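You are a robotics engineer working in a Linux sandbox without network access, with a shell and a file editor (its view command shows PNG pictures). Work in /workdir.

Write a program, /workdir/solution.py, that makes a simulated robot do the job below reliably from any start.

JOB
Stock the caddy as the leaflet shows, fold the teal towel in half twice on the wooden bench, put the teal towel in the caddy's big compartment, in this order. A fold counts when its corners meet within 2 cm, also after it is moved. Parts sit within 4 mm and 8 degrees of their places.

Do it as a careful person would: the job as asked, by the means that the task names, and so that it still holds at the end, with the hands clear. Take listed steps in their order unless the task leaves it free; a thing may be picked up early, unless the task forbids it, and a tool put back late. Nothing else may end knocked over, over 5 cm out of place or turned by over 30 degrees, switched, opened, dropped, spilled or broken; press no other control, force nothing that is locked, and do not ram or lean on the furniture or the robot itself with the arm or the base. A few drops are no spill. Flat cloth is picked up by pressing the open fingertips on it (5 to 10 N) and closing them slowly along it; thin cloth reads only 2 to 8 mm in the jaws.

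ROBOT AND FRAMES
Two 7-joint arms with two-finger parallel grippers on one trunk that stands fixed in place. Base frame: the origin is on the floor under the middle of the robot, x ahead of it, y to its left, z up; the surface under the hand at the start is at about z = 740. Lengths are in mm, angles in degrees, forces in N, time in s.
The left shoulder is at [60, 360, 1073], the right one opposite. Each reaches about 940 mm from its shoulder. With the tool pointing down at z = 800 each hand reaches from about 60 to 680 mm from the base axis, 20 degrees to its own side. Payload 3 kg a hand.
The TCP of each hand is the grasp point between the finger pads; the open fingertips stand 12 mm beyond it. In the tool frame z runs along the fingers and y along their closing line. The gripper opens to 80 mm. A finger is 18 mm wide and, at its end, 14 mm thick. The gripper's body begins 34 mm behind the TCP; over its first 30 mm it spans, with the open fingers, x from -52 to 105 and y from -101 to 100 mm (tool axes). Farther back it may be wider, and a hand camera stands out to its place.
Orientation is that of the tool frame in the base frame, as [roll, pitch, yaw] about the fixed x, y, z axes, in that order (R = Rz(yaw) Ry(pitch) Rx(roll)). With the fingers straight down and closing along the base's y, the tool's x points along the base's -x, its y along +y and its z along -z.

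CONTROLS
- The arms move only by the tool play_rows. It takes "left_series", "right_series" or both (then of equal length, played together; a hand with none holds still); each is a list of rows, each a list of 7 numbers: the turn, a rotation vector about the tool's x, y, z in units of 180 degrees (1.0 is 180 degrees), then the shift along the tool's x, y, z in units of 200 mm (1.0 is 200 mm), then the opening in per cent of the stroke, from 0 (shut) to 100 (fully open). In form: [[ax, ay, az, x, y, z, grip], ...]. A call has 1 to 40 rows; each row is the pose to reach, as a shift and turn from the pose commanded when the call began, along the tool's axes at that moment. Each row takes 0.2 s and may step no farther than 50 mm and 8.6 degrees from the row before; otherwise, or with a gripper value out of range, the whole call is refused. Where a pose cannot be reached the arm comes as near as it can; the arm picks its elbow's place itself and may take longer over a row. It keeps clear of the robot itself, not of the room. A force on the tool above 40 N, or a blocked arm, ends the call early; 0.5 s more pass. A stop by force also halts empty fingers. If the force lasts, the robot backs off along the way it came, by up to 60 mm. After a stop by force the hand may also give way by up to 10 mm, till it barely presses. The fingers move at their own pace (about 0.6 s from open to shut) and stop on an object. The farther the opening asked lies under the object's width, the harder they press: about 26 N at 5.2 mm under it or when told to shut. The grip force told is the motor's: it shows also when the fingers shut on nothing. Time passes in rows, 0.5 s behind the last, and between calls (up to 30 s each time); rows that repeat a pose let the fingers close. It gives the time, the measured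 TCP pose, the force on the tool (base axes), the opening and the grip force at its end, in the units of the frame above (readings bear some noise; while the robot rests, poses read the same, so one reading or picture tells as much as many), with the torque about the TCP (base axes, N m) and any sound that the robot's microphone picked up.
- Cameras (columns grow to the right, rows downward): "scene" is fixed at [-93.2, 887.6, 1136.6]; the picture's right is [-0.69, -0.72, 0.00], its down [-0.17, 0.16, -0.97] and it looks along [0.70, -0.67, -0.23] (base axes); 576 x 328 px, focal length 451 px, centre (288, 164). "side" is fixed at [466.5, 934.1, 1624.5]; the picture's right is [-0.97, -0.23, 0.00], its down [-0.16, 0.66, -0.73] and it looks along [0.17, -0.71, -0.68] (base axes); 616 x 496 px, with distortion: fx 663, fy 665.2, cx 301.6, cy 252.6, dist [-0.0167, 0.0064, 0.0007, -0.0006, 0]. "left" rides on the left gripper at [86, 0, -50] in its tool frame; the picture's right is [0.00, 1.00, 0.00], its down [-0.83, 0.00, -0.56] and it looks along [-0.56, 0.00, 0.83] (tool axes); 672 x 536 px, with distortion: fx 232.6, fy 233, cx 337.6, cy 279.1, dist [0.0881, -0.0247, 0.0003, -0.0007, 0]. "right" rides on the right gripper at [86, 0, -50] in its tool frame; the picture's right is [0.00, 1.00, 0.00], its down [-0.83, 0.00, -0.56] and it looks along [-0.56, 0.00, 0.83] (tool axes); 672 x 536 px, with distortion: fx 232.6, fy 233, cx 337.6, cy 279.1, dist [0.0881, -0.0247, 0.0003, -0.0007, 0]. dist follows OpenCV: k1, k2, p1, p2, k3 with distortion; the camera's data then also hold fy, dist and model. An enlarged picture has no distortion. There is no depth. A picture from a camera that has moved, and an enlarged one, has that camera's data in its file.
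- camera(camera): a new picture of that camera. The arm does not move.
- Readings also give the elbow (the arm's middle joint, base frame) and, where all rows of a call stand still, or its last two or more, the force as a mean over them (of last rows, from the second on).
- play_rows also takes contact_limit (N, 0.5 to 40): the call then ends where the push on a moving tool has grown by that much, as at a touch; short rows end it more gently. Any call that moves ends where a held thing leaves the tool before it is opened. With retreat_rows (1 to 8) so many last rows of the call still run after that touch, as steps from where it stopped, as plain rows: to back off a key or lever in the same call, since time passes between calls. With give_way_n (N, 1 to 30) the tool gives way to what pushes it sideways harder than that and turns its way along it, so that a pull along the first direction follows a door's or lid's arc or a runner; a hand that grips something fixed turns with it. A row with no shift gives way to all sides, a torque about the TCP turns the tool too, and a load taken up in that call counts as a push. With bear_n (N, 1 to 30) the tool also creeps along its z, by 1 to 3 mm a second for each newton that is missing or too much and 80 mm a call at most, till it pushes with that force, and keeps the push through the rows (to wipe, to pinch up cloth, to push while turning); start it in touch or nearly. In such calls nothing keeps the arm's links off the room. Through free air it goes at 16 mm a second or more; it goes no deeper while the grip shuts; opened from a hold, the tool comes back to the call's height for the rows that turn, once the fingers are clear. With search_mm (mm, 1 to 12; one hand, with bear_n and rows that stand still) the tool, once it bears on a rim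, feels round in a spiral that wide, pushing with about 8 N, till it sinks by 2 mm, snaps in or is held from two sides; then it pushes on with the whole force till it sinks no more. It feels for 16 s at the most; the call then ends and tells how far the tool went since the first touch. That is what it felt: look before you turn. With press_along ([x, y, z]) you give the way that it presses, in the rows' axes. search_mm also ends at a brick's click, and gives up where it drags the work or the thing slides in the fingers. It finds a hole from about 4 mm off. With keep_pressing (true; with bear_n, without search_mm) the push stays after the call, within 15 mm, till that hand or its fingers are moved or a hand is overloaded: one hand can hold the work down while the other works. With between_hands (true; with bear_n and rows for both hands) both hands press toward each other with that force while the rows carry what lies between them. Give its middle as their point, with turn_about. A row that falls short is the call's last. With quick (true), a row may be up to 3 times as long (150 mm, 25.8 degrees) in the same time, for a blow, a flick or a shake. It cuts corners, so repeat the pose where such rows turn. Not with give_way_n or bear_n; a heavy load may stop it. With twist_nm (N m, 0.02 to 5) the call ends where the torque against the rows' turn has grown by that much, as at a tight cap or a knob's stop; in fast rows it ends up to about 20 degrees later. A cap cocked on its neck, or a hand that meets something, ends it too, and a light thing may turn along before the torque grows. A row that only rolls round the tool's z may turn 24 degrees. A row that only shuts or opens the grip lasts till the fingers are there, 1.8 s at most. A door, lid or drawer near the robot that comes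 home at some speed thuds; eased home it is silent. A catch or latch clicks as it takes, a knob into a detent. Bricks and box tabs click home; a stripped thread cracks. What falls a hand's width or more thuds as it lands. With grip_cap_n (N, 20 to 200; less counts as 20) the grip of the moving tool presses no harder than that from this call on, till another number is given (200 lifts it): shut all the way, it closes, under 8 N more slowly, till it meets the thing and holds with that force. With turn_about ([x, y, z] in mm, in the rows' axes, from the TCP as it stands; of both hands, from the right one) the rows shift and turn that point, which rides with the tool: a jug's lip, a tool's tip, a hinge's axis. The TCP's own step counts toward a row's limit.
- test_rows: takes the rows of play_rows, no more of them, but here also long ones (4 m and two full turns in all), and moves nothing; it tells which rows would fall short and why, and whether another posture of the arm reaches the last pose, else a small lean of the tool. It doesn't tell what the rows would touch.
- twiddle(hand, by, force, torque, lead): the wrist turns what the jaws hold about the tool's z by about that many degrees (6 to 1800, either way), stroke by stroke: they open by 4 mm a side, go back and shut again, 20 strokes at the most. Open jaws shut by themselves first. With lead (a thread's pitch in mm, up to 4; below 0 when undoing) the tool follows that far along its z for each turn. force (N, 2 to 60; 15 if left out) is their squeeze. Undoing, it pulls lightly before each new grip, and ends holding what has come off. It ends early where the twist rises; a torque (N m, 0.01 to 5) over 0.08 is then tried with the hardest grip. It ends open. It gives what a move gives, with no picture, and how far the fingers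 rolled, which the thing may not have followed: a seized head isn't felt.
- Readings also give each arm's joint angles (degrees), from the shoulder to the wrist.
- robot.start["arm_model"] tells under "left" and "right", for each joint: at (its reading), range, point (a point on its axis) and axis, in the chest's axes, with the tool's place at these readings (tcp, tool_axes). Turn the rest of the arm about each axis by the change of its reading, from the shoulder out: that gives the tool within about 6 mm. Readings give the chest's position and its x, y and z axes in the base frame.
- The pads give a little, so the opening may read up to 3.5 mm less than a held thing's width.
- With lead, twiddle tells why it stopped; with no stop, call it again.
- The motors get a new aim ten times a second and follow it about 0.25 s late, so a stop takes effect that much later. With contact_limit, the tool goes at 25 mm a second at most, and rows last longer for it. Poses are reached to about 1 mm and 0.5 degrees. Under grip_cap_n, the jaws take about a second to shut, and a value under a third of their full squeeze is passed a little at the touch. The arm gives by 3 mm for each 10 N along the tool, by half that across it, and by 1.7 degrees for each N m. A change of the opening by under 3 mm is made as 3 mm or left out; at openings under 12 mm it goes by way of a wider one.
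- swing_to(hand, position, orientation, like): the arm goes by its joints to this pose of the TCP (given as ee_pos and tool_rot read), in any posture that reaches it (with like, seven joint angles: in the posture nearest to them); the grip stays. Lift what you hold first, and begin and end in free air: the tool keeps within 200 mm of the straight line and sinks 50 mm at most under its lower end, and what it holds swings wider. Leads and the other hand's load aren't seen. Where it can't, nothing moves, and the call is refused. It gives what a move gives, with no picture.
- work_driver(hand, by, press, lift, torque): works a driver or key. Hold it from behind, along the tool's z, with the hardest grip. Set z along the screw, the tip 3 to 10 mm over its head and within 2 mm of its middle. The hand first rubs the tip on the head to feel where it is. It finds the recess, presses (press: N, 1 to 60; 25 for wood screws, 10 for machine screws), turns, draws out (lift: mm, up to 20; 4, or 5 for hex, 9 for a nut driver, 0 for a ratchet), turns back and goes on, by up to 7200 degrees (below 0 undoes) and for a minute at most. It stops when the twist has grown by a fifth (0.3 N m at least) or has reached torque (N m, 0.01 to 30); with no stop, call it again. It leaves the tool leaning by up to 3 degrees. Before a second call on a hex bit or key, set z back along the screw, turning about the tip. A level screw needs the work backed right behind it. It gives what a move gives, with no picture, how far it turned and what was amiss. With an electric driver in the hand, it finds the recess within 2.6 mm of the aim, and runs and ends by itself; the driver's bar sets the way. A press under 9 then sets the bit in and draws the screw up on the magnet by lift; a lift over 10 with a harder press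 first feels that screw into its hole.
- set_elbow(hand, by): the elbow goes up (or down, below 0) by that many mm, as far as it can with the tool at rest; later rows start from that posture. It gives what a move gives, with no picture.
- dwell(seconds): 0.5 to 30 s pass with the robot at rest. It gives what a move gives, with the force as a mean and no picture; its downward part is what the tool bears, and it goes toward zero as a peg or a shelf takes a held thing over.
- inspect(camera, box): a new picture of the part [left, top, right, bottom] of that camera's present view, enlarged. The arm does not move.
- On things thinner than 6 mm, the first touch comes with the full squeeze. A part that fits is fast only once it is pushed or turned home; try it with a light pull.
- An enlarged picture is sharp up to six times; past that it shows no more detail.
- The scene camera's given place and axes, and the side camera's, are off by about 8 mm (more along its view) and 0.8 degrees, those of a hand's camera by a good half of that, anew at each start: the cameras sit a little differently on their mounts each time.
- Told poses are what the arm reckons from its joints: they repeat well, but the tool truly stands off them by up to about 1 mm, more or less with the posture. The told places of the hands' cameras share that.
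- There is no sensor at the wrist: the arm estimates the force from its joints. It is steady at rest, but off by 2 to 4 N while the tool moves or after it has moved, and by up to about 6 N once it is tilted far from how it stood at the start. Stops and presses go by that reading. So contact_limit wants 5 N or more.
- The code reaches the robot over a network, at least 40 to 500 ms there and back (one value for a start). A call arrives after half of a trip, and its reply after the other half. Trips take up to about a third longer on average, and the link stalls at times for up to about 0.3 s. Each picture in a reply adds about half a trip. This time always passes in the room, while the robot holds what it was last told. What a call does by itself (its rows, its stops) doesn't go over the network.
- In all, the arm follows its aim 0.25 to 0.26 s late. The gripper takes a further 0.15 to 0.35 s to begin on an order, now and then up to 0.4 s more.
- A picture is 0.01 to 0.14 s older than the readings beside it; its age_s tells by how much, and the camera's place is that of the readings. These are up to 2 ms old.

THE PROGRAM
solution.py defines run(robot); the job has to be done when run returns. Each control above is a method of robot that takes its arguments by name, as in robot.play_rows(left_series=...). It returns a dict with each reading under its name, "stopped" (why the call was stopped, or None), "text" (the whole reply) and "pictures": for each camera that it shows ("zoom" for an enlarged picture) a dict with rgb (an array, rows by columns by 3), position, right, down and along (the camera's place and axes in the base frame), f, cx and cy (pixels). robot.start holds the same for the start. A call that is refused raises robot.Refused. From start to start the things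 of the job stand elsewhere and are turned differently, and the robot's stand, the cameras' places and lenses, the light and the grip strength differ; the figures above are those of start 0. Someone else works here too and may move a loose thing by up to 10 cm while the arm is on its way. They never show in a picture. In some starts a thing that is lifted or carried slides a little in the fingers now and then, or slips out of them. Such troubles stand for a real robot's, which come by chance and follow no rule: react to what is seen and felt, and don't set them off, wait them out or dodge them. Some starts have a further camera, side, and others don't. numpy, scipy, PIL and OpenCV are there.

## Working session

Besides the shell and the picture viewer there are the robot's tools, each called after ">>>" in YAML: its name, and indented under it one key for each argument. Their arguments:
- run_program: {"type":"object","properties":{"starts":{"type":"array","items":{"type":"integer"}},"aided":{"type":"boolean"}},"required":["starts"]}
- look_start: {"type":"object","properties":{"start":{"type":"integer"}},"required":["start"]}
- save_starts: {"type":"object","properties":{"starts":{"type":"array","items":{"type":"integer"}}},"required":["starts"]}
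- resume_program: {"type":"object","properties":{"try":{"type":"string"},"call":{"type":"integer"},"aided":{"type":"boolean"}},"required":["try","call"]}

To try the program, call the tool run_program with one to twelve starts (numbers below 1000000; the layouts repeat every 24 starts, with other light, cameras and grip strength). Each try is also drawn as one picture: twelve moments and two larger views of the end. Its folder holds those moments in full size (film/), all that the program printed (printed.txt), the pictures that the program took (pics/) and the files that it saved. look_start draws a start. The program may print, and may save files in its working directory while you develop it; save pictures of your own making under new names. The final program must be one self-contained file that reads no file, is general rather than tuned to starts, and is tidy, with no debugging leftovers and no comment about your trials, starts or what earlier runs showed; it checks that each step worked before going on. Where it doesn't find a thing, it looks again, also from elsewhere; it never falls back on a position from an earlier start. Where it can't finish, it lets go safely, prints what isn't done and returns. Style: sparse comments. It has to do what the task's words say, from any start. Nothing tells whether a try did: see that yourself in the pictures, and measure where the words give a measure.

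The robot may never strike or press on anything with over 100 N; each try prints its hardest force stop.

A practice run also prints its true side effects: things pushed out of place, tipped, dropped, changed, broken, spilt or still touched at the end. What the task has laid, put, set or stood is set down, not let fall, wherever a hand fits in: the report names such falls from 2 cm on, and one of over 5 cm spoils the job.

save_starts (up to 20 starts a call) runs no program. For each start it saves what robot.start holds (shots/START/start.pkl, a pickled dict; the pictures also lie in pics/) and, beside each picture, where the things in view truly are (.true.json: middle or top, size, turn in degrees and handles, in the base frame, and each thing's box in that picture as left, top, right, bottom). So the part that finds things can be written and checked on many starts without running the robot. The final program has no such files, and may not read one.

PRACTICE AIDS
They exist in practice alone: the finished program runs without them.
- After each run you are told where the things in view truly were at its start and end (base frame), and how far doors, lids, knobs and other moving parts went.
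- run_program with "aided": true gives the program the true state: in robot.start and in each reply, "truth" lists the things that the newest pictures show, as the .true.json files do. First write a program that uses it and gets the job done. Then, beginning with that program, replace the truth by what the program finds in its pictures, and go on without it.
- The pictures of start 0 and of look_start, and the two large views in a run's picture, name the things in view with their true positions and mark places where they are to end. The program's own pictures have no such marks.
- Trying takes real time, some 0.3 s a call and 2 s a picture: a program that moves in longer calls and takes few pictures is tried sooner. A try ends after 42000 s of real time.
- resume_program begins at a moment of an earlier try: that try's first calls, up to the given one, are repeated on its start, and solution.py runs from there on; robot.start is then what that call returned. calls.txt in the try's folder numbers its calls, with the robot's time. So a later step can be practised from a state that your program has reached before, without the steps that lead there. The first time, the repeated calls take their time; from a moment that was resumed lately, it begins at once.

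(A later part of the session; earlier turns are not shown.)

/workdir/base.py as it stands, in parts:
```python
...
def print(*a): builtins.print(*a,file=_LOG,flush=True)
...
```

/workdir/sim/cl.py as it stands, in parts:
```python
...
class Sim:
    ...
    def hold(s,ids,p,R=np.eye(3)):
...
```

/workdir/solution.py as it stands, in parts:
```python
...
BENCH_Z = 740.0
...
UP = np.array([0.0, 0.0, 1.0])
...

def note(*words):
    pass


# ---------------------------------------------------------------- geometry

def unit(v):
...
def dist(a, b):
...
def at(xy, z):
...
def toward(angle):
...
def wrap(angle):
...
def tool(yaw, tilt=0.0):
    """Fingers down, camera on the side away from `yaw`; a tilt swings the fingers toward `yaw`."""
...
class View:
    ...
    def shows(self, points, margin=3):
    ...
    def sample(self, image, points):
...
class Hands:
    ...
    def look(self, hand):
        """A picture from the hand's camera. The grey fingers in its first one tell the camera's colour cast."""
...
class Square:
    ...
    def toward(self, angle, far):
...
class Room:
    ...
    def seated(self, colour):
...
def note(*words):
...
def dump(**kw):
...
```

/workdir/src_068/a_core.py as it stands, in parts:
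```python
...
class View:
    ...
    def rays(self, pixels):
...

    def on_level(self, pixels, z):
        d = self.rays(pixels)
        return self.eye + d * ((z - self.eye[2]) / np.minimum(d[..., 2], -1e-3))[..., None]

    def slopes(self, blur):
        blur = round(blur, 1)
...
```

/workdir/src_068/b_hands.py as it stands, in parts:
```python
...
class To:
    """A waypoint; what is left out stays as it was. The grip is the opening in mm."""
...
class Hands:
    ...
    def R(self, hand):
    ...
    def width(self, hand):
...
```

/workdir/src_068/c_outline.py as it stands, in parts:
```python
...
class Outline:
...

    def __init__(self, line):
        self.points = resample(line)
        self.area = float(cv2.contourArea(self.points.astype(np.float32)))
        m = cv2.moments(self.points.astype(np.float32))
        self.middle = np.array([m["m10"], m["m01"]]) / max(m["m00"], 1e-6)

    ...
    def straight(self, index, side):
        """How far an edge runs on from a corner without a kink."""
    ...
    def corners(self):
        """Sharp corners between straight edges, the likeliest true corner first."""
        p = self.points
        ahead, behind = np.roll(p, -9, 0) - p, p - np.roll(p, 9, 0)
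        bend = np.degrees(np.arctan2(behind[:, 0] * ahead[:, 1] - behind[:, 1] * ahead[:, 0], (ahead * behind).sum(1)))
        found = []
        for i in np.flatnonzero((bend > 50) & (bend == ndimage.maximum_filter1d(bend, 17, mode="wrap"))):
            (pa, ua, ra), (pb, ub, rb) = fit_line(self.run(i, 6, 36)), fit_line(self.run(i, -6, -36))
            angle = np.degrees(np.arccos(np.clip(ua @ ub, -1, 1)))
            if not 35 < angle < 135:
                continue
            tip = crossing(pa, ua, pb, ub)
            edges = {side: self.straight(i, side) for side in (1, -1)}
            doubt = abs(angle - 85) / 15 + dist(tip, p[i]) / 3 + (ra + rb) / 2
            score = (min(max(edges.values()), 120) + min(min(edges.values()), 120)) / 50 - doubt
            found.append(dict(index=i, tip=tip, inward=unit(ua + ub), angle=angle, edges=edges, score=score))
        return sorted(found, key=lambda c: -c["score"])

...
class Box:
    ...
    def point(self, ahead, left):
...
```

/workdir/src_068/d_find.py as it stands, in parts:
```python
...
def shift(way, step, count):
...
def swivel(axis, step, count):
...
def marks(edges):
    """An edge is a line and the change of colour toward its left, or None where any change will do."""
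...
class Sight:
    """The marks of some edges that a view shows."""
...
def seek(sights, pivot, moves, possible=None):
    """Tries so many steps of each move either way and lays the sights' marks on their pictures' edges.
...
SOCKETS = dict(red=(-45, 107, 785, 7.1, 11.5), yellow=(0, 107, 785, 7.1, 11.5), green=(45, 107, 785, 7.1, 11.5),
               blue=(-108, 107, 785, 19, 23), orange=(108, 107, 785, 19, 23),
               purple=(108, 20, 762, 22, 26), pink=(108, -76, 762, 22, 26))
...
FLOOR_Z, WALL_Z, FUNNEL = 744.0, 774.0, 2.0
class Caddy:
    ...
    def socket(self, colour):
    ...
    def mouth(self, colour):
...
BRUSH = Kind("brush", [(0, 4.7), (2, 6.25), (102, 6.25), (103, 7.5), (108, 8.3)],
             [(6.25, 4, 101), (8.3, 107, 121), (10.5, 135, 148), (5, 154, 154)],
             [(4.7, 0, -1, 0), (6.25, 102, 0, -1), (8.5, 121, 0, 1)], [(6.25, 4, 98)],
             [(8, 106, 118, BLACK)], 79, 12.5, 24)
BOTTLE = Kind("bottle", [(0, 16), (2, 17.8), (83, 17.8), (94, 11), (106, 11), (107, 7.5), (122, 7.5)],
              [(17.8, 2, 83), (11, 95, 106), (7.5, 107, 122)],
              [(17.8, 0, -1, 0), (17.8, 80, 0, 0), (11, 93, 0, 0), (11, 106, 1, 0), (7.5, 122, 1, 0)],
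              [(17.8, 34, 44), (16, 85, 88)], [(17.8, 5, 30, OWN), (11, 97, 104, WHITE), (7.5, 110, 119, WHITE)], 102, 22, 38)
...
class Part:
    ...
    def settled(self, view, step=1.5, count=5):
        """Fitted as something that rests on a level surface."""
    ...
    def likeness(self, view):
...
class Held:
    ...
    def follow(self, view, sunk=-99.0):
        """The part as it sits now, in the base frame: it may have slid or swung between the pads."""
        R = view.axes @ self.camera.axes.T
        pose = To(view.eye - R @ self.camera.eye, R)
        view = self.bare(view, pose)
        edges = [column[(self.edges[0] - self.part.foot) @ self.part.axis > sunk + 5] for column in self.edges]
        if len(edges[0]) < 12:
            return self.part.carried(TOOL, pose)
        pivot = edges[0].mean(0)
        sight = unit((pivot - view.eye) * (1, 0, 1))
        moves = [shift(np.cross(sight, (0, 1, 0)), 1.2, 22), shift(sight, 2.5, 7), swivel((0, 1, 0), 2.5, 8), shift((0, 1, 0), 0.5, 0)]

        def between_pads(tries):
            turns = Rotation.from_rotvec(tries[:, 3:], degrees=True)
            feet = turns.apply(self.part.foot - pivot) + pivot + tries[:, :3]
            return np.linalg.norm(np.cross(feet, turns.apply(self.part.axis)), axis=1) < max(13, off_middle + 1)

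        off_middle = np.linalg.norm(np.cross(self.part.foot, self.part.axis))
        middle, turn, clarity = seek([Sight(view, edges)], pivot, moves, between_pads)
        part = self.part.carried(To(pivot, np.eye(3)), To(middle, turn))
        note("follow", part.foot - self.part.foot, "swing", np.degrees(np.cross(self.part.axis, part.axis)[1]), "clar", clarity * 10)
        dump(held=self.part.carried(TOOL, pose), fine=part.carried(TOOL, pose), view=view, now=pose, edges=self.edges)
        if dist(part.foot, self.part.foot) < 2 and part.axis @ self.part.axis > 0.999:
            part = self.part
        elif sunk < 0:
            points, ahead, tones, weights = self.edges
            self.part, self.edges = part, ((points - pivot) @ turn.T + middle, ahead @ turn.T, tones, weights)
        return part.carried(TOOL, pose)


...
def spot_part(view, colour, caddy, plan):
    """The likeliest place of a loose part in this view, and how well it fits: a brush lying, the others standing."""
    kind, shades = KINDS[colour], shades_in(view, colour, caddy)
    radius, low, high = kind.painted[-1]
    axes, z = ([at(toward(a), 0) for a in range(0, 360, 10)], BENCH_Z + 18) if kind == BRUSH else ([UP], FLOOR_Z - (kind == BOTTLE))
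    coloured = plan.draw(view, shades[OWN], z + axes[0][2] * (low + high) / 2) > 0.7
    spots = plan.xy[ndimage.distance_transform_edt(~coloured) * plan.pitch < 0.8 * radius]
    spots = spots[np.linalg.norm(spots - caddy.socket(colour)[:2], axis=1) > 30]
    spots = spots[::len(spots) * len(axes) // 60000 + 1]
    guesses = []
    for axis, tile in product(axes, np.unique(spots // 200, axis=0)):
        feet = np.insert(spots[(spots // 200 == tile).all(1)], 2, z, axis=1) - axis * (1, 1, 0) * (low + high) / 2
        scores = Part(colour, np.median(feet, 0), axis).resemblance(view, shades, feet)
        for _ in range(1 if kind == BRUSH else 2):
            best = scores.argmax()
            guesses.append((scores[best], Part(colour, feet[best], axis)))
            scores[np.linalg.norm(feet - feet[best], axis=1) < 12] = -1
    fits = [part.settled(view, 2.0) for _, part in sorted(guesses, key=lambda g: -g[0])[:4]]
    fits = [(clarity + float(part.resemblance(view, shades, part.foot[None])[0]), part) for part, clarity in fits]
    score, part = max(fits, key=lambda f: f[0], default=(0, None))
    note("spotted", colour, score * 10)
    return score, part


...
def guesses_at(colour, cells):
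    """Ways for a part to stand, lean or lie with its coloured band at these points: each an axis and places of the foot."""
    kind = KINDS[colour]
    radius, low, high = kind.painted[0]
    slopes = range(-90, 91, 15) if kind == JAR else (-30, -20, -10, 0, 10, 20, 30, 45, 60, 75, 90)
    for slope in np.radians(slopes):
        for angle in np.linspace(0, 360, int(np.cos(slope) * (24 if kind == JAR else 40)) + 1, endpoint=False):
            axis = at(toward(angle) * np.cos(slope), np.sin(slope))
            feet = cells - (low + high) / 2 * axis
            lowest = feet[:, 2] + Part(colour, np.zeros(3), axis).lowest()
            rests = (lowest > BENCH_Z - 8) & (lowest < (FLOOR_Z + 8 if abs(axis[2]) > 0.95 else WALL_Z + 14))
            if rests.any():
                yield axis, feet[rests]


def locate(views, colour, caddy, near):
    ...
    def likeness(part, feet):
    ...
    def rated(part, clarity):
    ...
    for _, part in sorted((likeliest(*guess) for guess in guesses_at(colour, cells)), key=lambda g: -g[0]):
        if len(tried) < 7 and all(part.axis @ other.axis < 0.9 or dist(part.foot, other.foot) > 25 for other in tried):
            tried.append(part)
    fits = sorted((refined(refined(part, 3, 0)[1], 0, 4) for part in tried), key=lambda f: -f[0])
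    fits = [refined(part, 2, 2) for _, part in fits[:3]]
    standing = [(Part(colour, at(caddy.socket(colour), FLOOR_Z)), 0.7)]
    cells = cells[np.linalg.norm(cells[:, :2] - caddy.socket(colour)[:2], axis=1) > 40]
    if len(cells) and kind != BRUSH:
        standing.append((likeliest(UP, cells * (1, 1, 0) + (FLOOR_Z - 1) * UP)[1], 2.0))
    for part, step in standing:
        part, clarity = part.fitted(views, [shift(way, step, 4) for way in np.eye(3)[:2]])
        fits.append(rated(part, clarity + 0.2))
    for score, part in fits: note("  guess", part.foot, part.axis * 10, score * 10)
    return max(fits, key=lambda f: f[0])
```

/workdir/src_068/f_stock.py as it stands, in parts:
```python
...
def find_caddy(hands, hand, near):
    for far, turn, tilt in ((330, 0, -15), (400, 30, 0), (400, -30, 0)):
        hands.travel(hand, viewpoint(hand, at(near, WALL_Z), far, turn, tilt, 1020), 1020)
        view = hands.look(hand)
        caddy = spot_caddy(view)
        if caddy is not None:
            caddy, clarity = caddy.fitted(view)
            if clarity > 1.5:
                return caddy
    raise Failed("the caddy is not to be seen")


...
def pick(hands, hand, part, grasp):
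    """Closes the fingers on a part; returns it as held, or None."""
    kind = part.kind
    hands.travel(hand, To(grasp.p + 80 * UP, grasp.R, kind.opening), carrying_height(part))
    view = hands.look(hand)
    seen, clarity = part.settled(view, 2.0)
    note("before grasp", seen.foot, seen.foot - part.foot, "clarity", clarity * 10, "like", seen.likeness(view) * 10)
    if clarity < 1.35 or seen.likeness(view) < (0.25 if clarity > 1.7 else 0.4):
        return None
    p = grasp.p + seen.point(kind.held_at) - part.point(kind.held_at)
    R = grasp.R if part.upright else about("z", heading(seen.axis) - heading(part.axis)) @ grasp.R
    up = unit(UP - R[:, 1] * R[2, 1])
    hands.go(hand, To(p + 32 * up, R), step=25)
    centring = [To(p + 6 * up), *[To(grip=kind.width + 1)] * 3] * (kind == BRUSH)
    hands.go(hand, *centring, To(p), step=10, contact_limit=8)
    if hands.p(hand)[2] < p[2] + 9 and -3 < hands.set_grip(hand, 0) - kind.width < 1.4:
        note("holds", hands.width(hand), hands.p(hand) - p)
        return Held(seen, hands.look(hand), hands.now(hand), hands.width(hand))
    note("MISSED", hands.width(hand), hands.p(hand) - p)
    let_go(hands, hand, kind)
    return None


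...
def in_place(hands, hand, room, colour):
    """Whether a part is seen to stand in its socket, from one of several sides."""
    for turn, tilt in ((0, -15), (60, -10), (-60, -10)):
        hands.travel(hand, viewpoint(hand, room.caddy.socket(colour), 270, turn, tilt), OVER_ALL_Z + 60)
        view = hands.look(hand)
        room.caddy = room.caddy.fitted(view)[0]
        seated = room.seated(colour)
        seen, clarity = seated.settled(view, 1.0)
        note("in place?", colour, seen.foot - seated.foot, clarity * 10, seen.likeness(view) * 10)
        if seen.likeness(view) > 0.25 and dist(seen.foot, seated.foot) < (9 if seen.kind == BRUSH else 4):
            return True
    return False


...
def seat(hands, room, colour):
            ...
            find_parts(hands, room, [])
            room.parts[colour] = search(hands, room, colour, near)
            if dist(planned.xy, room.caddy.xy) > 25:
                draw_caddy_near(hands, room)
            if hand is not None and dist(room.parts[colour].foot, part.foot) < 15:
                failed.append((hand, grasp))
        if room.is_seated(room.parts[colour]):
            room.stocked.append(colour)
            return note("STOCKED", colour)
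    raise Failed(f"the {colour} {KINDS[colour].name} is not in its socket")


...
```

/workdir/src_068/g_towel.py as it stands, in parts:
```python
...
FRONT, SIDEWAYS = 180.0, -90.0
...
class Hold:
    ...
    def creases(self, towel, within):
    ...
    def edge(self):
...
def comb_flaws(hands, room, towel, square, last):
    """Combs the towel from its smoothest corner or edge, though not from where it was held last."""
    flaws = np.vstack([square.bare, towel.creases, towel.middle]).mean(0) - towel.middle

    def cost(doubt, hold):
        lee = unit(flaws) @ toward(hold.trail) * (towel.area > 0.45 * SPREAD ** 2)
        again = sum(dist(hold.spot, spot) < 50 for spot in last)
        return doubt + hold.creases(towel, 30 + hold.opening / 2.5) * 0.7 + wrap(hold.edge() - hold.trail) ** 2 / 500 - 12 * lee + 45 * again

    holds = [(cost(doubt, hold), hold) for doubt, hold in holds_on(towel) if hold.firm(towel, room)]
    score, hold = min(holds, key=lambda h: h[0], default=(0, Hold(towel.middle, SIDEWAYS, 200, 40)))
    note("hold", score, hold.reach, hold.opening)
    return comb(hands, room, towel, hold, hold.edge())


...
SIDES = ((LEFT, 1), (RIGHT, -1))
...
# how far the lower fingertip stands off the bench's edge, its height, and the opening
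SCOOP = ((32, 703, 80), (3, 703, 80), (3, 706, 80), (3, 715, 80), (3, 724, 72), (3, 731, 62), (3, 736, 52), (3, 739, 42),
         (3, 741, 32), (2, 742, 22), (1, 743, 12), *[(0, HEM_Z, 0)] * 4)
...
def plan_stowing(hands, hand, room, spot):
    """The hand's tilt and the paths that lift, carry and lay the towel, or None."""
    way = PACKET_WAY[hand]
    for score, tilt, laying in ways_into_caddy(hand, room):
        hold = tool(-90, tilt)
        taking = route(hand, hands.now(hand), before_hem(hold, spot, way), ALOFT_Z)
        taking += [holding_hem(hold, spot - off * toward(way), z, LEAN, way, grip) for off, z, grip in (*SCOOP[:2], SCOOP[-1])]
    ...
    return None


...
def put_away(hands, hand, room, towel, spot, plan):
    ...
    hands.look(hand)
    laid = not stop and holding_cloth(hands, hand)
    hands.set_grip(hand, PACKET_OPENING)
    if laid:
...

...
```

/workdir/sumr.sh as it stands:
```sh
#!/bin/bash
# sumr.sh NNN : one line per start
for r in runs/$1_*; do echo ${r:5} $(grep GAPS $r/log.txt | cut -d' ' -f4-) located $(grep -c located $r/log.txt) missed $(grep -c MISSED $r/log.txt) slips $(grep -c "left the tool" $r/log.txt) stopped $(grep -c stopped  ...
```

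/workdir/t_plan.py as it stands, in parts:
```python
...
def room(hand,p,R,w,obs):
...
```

```bash
cd /workdir && for r in runs/05[6-9]_* runs/06[0-8]_*; do [ -f $r/log.txt ] || continue; awk -v r=$r '/STOCKING DONE/{d=1} /left the tool/{print r, (d?"TOWEL":"part"), $1, $2}' $r/log.txt; done | grep -v -E "runs/05[78]" | head -60; python3 -m pyflakes --version 2>&1 | head -1
```

```text
runs/056_start50 part 44 99.2
runs/056_start50 part 45 100.0
runs/056_start58 part 101 217.3
runs/056_start65 part 101 194.5
runs/056_start65 part 176 320.5
runs/056_start69 part 165 316.0
runs/060_start101 part 146 273.8
runs/060_start101 part 169 324.8
runs/060_start109 part 113 232.0
runs/060_start109 part 155 313.7
runs/060_start112 part 37 78.5
runs/060_start112 part 75 157.0
runs/060_start99 part 84 160.8
runs/066_start127 part 193 334.0
runs/066_start127 part 259 476.9
runs/066_start129 part 47 122.7
runs/066_start132 part 104 191.8
runs/066_start132 part 165 298.4
runs/066_start134 part 118 209.2
runs/066_start134 part 165 303.9
runs/066_start137 part 85 168.0
runs/066_start137 part 184 355.8
runs/067_start167 part 75 136.7
runs/067_start167 part 155 268.9
runs/068_start145 part 50 103.3
runs/068_start165 part 85 157.8
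python3.13: No module named pyflakes
```

```bash
cd /workdir && for n in 060 066 067 068; do ./sumr.sh $n; done | cut -c1-170
```

```text
060_start101 [7,33,39,40,42,60] located 2 missed 0 slips 2 stopped 3 drags 12 refused 0 spread 1 f2 1 short 30
060_start107 [2,5,5,11,11,13] located 0 missed 0 slips 0 stopped 0 drags 7 refused 0 spread 1 f2 1 short 0
060_start109 [6,9,10,10,11,15] located 3 missed 0 slips 2 stopped 4 drags 9 refused 0 spread 1 f2 1 short 0
060_start111 [5,5,7,9,12,13] located 1 missed 0 slips 0 stopped 1 drags 5 refused 0 spread 1 f2 1 short 9
060_start112 [51,71,93,133,181,221] located 7 missed 2 slips 2 stopped 4 drags 0 refused 0 spread 0 f2 0 short 0 <run_path>.Failed: the green brush is not in its socket
060_start114 [2,9,10,10,13,13] located 0 missed 0 slips 0 stopped 0 drags 6 refused 0 spread 1 f2 1 short 0
060_start115 [4,6,6,7,8,10] located 0 missed 0 slips 0 stopped 0 drags 12 refused 0 spread 1 f2 1 short 2
060_start116 [5,7,12,12,12,14] located 2 missed 2 slips 0 stopped 0 drags 6 refused 0 spread 1 f2 1 short 1
060_start118 [5,5,7,8,9,10] located 0 missed 0 slips 0 stopped 0 drags 16 refused 1 spread 1 f2 1 short 0
060_start119 [1,8,9,9,9,10] located 0 missed 0 slips 0 stopped 1 drags 6 refused 0 spread 1 f2 1 short 0
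060_start96 [6,10,11,16,18,24] located 0 missed 0 slips 0 stopped 1 drags 9 refused 0 spread 1 f2 1 short 0
060_start99 [2,5,6,7,8,11] located 1 missed 0 slips 1 stopped 2 drags 5 refused 0 spread 1 f2 1 short 0
066_start121 [4,11,14,17,21,30] located 0 missed 0 slips 0 stopped 1 drags 13 refused 2 spread 1 f2 1 short 16
066_start122 [3,5,5,7,7,8] located 0 missed 0 slips 0 stopped 1 drags 10 refused 1 spread 1 f2 1 short 0
066_start124 [5,6,7,8,8,11] located 1 missed 1 slips 0 stopped 0 drags 9 refused 0 spread 1 f2 1 short 0
066_start126 [4,6,7,8,9,11] located 0 missed 0 slips 0 stopped 0 drags 6 refused 0 spread 1 f2 1 short 0
066_start127 [4,5,7,8,9,9] located 5 missed 1 slips 2 stopped 4 drags 8 refused 0 spread 1 f2 1 short 2
066_start128 [5,5,5,6,6,8] located 0 missed 0 slips 0 stopped 0 drags 5 refused 0 spread 1 f2 1 short 0
066_start129 GAPS [58,68,77,140,185,216] located 3 missed 0 slips 1 stopped 2 drags 0 refused 0 spread 0 f2 0 short 0 <run_path>.Failed: the green brush is not in its soc
066_start130 [2,6,7,8,9,9] located 0 missed 0 slips 0 stopped 0 drags 6 refused 0 spread 1 f2 1 short 1
066_start132 [4,5,6,6,7,7] located 2 missed 0 slips 2 stopped 2 drags 6 refused 0 spread 1 f2 1 short 0
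066_start134 [3,6,7,8,11,13] located 2 missed 0 slips 2 stopped 3 drags 40 refused 0 spread 2 f2 1 short 0
066_start137 [5,5,7,8,9,10] located 3 missed 0 slips 2 stopped 4 drags 7 refused 0 spread 1 f2 1 short 0
066_start141 [289,291,293,294,408,417] located 0 missed 0 slips 0 stopped 1 drags 45 refused 0 spread 0 f2 0 short 0 <run_path>.Failed: the towel does not fold neatly
067_start144 [4,5,6,16,17,20] located 0 missed 0 slips 0 stopped 0 drags 7 refused 0 spread 1 f2 1 short 0
067_start147 [4,6,6,7,7,10] located 0 missed 0 slips 0 stopped 0 drags 5 refused 0 spread 1 f2 1 short 0
067_start149 [6,7,7,8,9,13] located 1 missed 1 slips 0 stopped 0 drags 10 refused 0 spread 1 f2 1 short 30
067_start155 [6,6,6,7,7,10] located 0 missed 0 slips 0 stopped 0 drags 5 refused 0 spread 1 f2 1 short 0
067_start157 [3,5,5,11,13,13] located 0 missed 0 slips 0 stopped 0 drags 11 refused 0 spread 1 f2 1 short 0
067_start159 [4,5,7,7,8,10] located 0 missed 0 slips 0 stopped 1 drags 5 refused 0 spread 1 f2 1 short 0
067_start160 [2,5,5,6,6,7] located 1 missed 0 slips 0 stopped 2 drags 6 refused 0 spread 1 f2 1 short 12
067_start162 [5,5,7,9,10,10] located 0 missed 0 slips 0 stopped 1 drags 5 refused 0 spread 1 f2 1 short 0
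067_start163 [5,6,8,9,9,11] located 0 missed 0 slips 0 stopped 0 drags 10 refused 0 spread 1 f2 1 short 2
067_start164 [3,5,6,6,8,10] located 0 missed 0 slips 0 stopped 0 drags 6 refused 0 spread 1 f2 1 short 0
067_start166 [6,6,8,8,10,12] located 1 missed 0 slips 0 stopped 0 drags 9 refused 1 spread 1 f2 1 short 0
067_start167 [2,8,10,12,13,13] located 6 missed 4 slips 2 stopped 5 drags 6 refused 0 spread 1 f2 1 short 0
068_start145 [3,8,8,8,8,10] located 1 missed 0 slips 1 stopped 1 drags 8 refused 0 spread 1 f2 1 short 16
068_start146 [3,7,8,8,9,10] located 0 missed 0 slips 0 stopped 1 drags 8 refused 1 spread 1 f2 1 short 0
068_start148 [5,6,8,8,11,12] located 0 missed 0 slips 0 stopped 0 drags 6 refused 0 spread 1 f2 1 short 0
068_start150 [4,5,6,6,7,10] located 0 missed 0 slips 0 stopped 0 drags 7 refused 0 spread 1 f2 1 short 0
068_start151 [3,5,6,7,8,8] located 0 missed 0 slips 0 stopped 2 drags 8 refused 0 spread 1 f2 1 short 2
068_start152 [4,5,5,7,7,10] located 4 missed 0 slips 0 stopped 10 drags 5 refused 0 spread 1 f2 1 short 0
068_start153 [5,6,6,8,9,9] located 1 missed 1 slips 0 stopped 0 drags 8 refused 0 spread 1 f2 1 short 0
068_start154 [4,4,5,5,6,7] located 0 missed 0 slips 0 stopped 0 drags 6 refused 0 spread 1 f2 1 short 1
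068_start156 [4,5,5,5,6,10] located 0 missed 0 slips 0 stopped 1 drags 6 refused 0 spread 1 f2 1 short 0
068_start158 [4,5,6,7,8,10] located 1 missed 1 slips 0 stopped 1 drags 6 refused 0 spread 1 f2 1 short 0
068_start161 [2,3,4,5,6,7] located 0 missed 0 slips 0 stopped 1 drags 6 refused 0 spread 1 f2 1 short 0
068_start165 [5,7,8,10,10,11] located 1 missed 0 slips 1 stopped 2 drags 8 refused 0 spread 1 f2 1 short 12
```

```bash
cd /workdir && python3 - <<'E'
import re
def sub(path, a, b):
    s=open(path).read(); assert s.count(a)==1,(path,a,s.count(a)); open(path,'w').write(s.replace(a,b))
sub('src/g_towel.py','''SCOOP = ((32, 703, 80), (3, 703, 80), (3, 706, 80), (3, 715, 80), (3, 724, 72),''','''SCOOP = ((32, 703, 80), (6, 703, 80), (6, 706, 80), (4.5, 715, 80), (3, 724, 72),''')
sub('src/d_find.py','FLOOR_Z - (kind == BOTTLE))','FLOOR_Z - 2 * (kind == BOTTLE))')
sub('src/d_find.py','(FLOOR_Z - 1) * UP)[1], 2.0))','(FLOOR_Z - 2) * UP)[1], 2.0))')
sub('src/f_stock.py','''    seen, clarity = part.settled(view, 2.0)
    note("before grasp"''','''    seen, clarity = part.settled(view, 2.0)
    if dist(seen.foot, part.foot) > 6:
        seen, clarity = seen.settled(view, 2.0)
    note("before grasp"''')
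sub('src/f_stock.py','''    if clarity < 1.35 or seen.likeness(view) < (0.25 if clarity > 1.7 else 0.4):
        return None''','''    moved = dist(seen.point(kind.held_at), part.point(kind.held_at))
    if moved > 18 or clarity < 1.35 or seen.likeness(view) < (0.25 if clarity > 1.7 else 0.4):
        return None''')
sub('src/c_outline.py','found.append(dict(index=i, tip=tip, inward=unit(ua + ub), angle=angle, edges=edges, score=score))','found.append(dict(tip=tip, inward=unit(ua + ub), score=score))')
sub('src/c_outline.py','''            edges = {side: self.straight(i, side) for side in (1, -1)}
''','')
sub('src/c_outline.py','score = (min(max(edges.values()), 120) + min(min(edges.values()), 120)) / 50 - doubt','score = sum(min(self.straight(i, side), 120) for side in (1, -1)) / 50 - doubt')
sub('src/g_towel.py','''    hands.look(hand)
    laid = not stop''','''    laid = not stop''')
E
cat > strip.py <<'E'
"""src/*.py -> solution.py without the development log calls"""
import glob,re,ast,sys
s=''.join(open(f).read() for f in sorted(glob.glob('src/*.py')))
def sub(a,b):
    global s
    assert s.count(a)==1,(a,s.count(a)); s=s.replace(a,b)
sub('def note(*words):\n    pass\n\n\n','')
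sub('return note("STOCKED", colour)','return')
s=''.join(l for l in s.splitlines(True) if not re.match(r'\s*(note|dump)\(|\s*(if|for) .*: note\(',l))
sub('middle, turn, clarity = seek([Sight(view, edges)], pivot, moves, between_pads)','middle, turn, _ = seek([Sight(view, edges)], pivot, moves, between_pads)')
sub('seen, clarity = seated.settled(view, 1.0)','seen, _ = seated.settled(view, 1.0)')
sub('    score, hold = min(holds, key','    _, hold = min(holds, key')
sub('for score, tilt, laying in ways_into_caddy','for _, tilt, laying in ways_into_caddy')
sub('''    score, part = max(fits, key=lambda f: f[0], default=(0, None))
    return score, part''','''    return max(fits, key=lambda f: f[0], default=(0, None))''')
assert 'note(' not in s and 'dump(' not in s
t=ast.parse(s)
# names that are stored but never read
for fn in [n for n in ast.walk(t) if isinstance(n,ast.FunctionDef)]:
    st={n.id for n in ast.walk(fn) if isinstance(n,ast.Name) and isinstance(n.ctx,ast.Store)}|{a.arg for a in fn.args.args}
    ld={n.id for n in ast.walk(fn) if isinstance(n,ast.Name) and isinstance(n.ctx,ast.Load)}
    if st-ld-{'_','self'}: print('unused in',fn.name,st-ld-{'_','self'})
ld={n.id for n in ast.walk(t) if isinstance(n,ast.Name) and isinstance(n.ctx,ast.Load)}|{n.attr for n in ast.walk(t) if isinstance(n,ast.Attribute) and isinstance(n.ctx,ast.Load)}
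top={n.name for n in ast.walk(t) if isinstance(n,(ast.FunctionDef,ast.ClassDef))}|{n.id for b in t.body if isinstance(b,ast.Assign) for n in ast.walk(b) if isinstance(n,ast.Name) and isinstance(n.ctx,ast.Store)}|{n.attr for n in ast.walk(t) if isinstance(n,ast.Attribute) and isinstance(n.ctx,ast.Store)}|{a.name for b in t.body if isinstance(b,ast.ImportFrom) for a in b.names}
print('never read:',top-ld-{'__init__','run'})
open(sys.argv[1] if len(sys.argv)>1 else 'solution.py','w').write(s)
print(len(s.splitlines()),'lines, longest',max(map(len,s.splitlines())))
E
python3 strip.py /tmp/final.py && grep -n "#" /tmp/final.py | grep -v -e "-----" ; awk 'length>135' /tmp/final.py | wc -l
```

```text
unused in guesses_at {'radius'}
never read: {'on_level'}
2067 lines, longest 144
343:            # past half a turn, the rotation vectors have to run on without a jump
527:# hue from, hue to, saturation from, saturation to
630:# along the caddy, across it, height of the top, inner and outer radius
729:    profile: list   # height, radius
730:    sides: list     # radius, from, to
731:    rims: list      # radius, height, facing up (1) or down (-1), brighter above (1) or below (-1)
732:    painted: list   # radius, from, to
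733:    bands: list     # radius, from, to, shade
1001:# middle and half size of the boxes that make up the hand, in the tool's axes
1697:# how far the lower fingertip stands off the bench's edge, its height, and the opening
1794:        # the upper layer is laid a little to the left: it gains as much on the inside of the second fold
1979:            # a corner that has fallen back over the top drops out once it hangs
8
```

```bash
cd /workdir && grep -n "on_level" *.py | head -5; python3 - <<'E'
def sub(path, a, b):
    s=open(path).read(); assert s.count(a)==1,(path,a,s.count(a)); open(path,'w').write(s.replace(a,b))
sub('src/a_core.py','''    def on_level(self, pixels, z):
        d = self.rays(pixels)
        return self.eye + d * ((z - self.eye[2]) / np.minimum(d[..., 2], -1e-3))[..., None]

''','')
sub('src/d_find.py','''    radius, low, high = kind.painted[0]
    slopes''','''    _, low, high = kind.painted[0]
    slopes''')
E
python3 strip.py /tmp/final.py; awk 'length>132{print FILENAME": "FNR": "$0}' /tmp/final.py
```

```text
solution.py:129:    def on_level(self, pixels, z):
never read: set()
2063 lines, longest 144
/tmp/final.py: 291:             spots = [(11, side * (self.width(hand) / 2 + y), z) for side, y, z in product((1, -1), (12, 14, 16), range(-30, -19, 2))]
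/tmp/final.py: 694:     fits = {c: seek([Sight(view, marks(rough.mouth(c)))], rough.socket(c), moves) for c in SOCKETS if view.shows(rough.socket(c), 25)}
/tmp/final.py: 818:         bands = [view.sample(shades[shade], feet[:, None] + self.surface(view.eye, [band])[0]).mean(1) for *band, shade in self.kind.bands]
/tmp/final.py: 881:         moves = [shift(np.cross(sight, (0, 1, 0)), 1.2, 22), shift(sight, 2.5, 7), swivel((0, 1, 0), 2.5, 8), shift((0, 1, 0), 0.5, 0)]
/tmp/final.py: 915:     axes, z = ([at(toward(a), 0) for a in range(0, 360, 10)], BENCH_Z + 18) if kind == BRUSH else ([UP], FLOOR_Z - 2 * (kind == BOTTLE))
/tmp/final.py: 1056:                 rated.append((score - twist ** 4 * (1 if R[2, 2] < -0.9 else 0.3) - 25 * abs(R[2, 1]) * (not part.upright), To(p, R)))
/tmp/final.py: 1377:     """The next move as (the part with its hold, hand, grasp, a stop on the way or None for the socket); the hand is None if there is none."""
/tmp/final.py: 1458:     poses = [To(p, tool(caddy.yaw + way + flip, tilt), 18) for p, way in holds for flip in (0, 180) for tilt in (0, 15, -15, -30, -42)]
/tmp/final.py: 1645:         return doubt + hold.creases(towel, 30 + hold.opening / 2.5) * 0.7 + wrap(hold.edge() - hold.trail) ** 2 / 500 - 12 * lee + 45 * again
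/tmp/final.py: 1658:     hold = min(holds, key=lambda h: abs(wrap(FRONT - h.trail)) + 3 * h.creases(towel, 130) + 60 * sum(dist(h.spot, s) < 50 for s in last))
/tmp/final.py: 1715:     telling = (grid > room.corner + 10).all(1) & (abs(abs(depth) - 24) < 12) & view.shows(spots) & (view.sample(view.clear, spots[None])[0] > 0)
/tmp/final.py: 1731:         return {h: [holding_hem(holds[h], spots[h] - off * toward(way), z, LEAN, way, grip) for off, z, grip in steps] for h in spots}
/tmp/final.py: 1791:         ends = {h: (hem[LEFT] + hem[RIGHT]) / 2 + (side * half + 2.5) * along + (spots[h][0] - corners[h][0] + 6) * inward for h, side in SIDES}
/tmp/final.py: 1919:         lifting = [holding_hem(hold, spot + far * toward(way), z, lean, way) for far, z, lean in ((25, 790, 32), (60, 860, 20), (65, 910, 15))]
```

```bash
cd /workdir && python3 - <<'E'
def sub(path, a, b):
    s=open(path).read(); assert s.count(a)==1,(path,a,s.count(a)); open(path,'w').write(s.replace(a,b))
sub('src/b_hands.py','''            spots = [(11, side * (self.width(hand) / 2 + y), z) for side, y, z in product((1, -1), (12, 14, 16), range(-30, -19, 2))]
''','''            spots = [(11, side * (self.width(hand) / 2 + y), z)
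                     for side, y, z in product((1, -1), (12, 14, 16), range(-30, -19, 2))]
''')
sub('src/d_find.py','''    fits = {c: seek([Sight(view, marks(rough.mouth(c)))], rough.socket(c), moves) for c in SOCKETS if view.shows(rough.socket(c), 25)}
''','''    fits = {c: seek([Sight(view, marks(rough.mouth(c)))], rough.socket(c), moves)
            for c in SOCKETS if view.shows(rough.socket(c), 25)}
''')
sub('src/d_find.py','''[band])[0]).mean(1) for *band, shade in self.kind.bands]''','''[band])[0]).mean(1)
                 for *band, shade in self.kind.bands]''')
sub('src/d_find.py','''shift(sight, 2.5, 7), swivel((0, 1, 0), 2.5, 8), shift((0, 1, 0), 0.5, 0)]''','''shift(sight, 2.5, 7),
                 swivel((0, 1, 0), 2.5, 8), shift((0, 1, 0), 0.5, 0)]''')
sub('src/d_find.py','''    axes, z = ([at(toward(a), 0) for a in range(0, 360, 10)], BENCH_Z + 18) if kind == BRUSH else ([UP], FLOOR_Z - 2 * (kind == BOTTLE))
''','''    axes = [at(toward(a), 0) for a in range(0, 360, 10)] if kind == BRUSH else [UP]
    z = BENCH_Z + 18 if kind == BRUSH else FLOOR_Z - 2 * (kind == BOTTLE)
''')
sub('src/e_room.py','''                rated.append((score - twist ** 4 * (1 if R[2, 2] < -0.9 else 0.3) - 25 * abs(R[2, 1]) * (not part.upright), To(p, R)))
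''','''                strain = twist ** 4 * (1 if R[2, 2] < -0.9 else 0.3) + 25 * abs(R[2, 1]) * (not part.upright)
                rated.append((score - strain, To(p, R)))
''')
sub('src/f_stock.py','''    """The next move as (the part with its hold, hand, grasp, a stop on the way or None for the socket); the hand is None if there is none."""
''','''    """The next move: the part with its hold, the hand (None if no move is possible), the grasp, and any stop on the way."""
''')
sub('src/f_stock.py','''    poses = [To(p, tool(caddy.yaw + way + flip, tilt), 18) for p, way in holds for flip''','''    poses = [To(p, tool(caddy.yaw + way + flip, tilt), 18)
             for p, way in holds for flip''')
sub('src/g_towel.py','''        return doubt + hold.creases(towel, 30 + hold.opening / 2.5) * 0.7 + wrap(hold.edge() - hold.trail) ** 2 / 500 - 12 * lee + 45 * again
''','''        turn = wrap(hold.edge() - hold.trail)
        return doubt + hold.creases(towel, 30 + hold.opening / 2.5) * 0.7 + turn ** 2 / 500 - 12 * lee + 45 * again
''')
sub('src/g_towel.py','''    hold = min(holds, key=lambda h: abs(wrap(FRONT - h.trail)) + 3 * h.creases(towel, 130) + 60 * sum(dist(h.spot, s) < 50 for s in last))
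''','''    hold = min(holds, key=lambda h: abs(wrap(FRONT - h.trail)) + 3 * h.creases(towel, 130)
               + 60 * sum(dist(h.spot, s) < 50 for s in last))
''')
sub('src/g_towel.py','''    telling = (grid > room.corner + 10).all(1) & (abs(abs(depth) - 24) < 12) & view.shows(spots) & (view.sample(view.clear, spots[None])[0] > 0)
''','''    visible = view.shows(spots) & (view.sample(view.clear, spots[None])[0] > 0)
    telling = visible & (grid > room.corner + 10).all(1) & (abs(abs(depth) - 24) < 12)
''')
sub('src/g_towel.py','''grip) for off, z, grip in steps] for h in spots}''','''grip) for off, z, grip in steps]
                for h in spots}''')
sub('src/g_towel.py','''+ 6) * inward for h, side in SIDES}''','''+ 6) * inward
                for h, side in SIDES}''')
sub('src/g_towel.py','''z, lean, way) for far, z, lean in ((25, 790, 32)''','''z, lean, way)
                   for far, z, lean in ((25, 790, 32)''')
E
python3 strip.py solution.py && python3 -m py_compile solution.py && cp solution.py final_a.py && cp -r src src_069 && sed -n 1,30p solution.py && tail -32 solution.py
```

```text
never read: set()
2076 lines, longest 132
"""Stock the caddy as its leaflet shows, fold the teal towel twice and put it into the caddy."""
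from copy import copy
from dataclasses import dataclass, field, replace
from itertools import product, zip_longest

import cv2
import numpy as np
from scipy import ndimage
from scipy.optimize import least_squares
from scipy.spatial.transform import Rotation

LEFT, RIGHT = "left", "right"
SHOULDER = {LEFT: np.array([60.0, 360.0, 1073.0]), RIGHT: np.array([60.0, -360.0, 1073.0])}
BENCH_Z = 740.0
CLEAR_Z, ALOFT_Z = 960.0, 1030.0
OPEN = 80.0
UP = np.array([0.0, 0.0, 1.0])
CAMERA_AT = np.array([86.0, 0.0, -50.0])
CAMERA_LOOKS = np.array([-0.56, 0.0, 0.83])


class Failed(Exception):
    pass


# ---------------------------------------------------------------- geometry

def unit(v):
    v = np.asarray(v, float)
    return v / max(np.linalg.norm(v), 1e-9)
        raise Failed("it reaches over the wall")


# ---------------------------------------------------------------- the job

def stand_down(hands, room):
    """Sets down whatever a hand still holds, and lifts both hands clear."""
    for hand in SHOULDER:
        if room is not None and hands.grip[hand] == 0 and hands.width(hand) > 0.8:
            over_bench = np.maximum(hands.p(hand)[:2], room.corner + 60)
            hands.go(hand, To(at(over_bench, hands.p(hand)[2])), step=20)
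            hands.go(hand, To(at(over_bench, BENCH_Z + 20)), step=5, contact_limit=7)
            hands.set_grip(hand, min(hands.width(hand) + 16, OPEN))
        hands.rise(hand, 1000, step=25)


def run(robot):
    hands, room = Hands(robot), None
    steps = [("the caddy is not stocked", stock_caddy), ("the towel is not folded and put away", fold_and_stow),
             ("the towel does not lie well in the big compartment", check_towel)]
    try:
        room = get_bearings(hands)
        while steps:
            steps[0][1](hands, room)
            steps.pop(0)
        print("Done: the caddy is stocked, and the towel lies folded in its big compartment.")
    except Exception as reason:
        print(f"Not done: {'; '.join(text for text, _ in steps[:2])} ({reason}).")
    try:
        stand_down(hands, room)
    except robot.Refused as reason:
        print(f"The hands could not be lifted clear ({reason}).")
```

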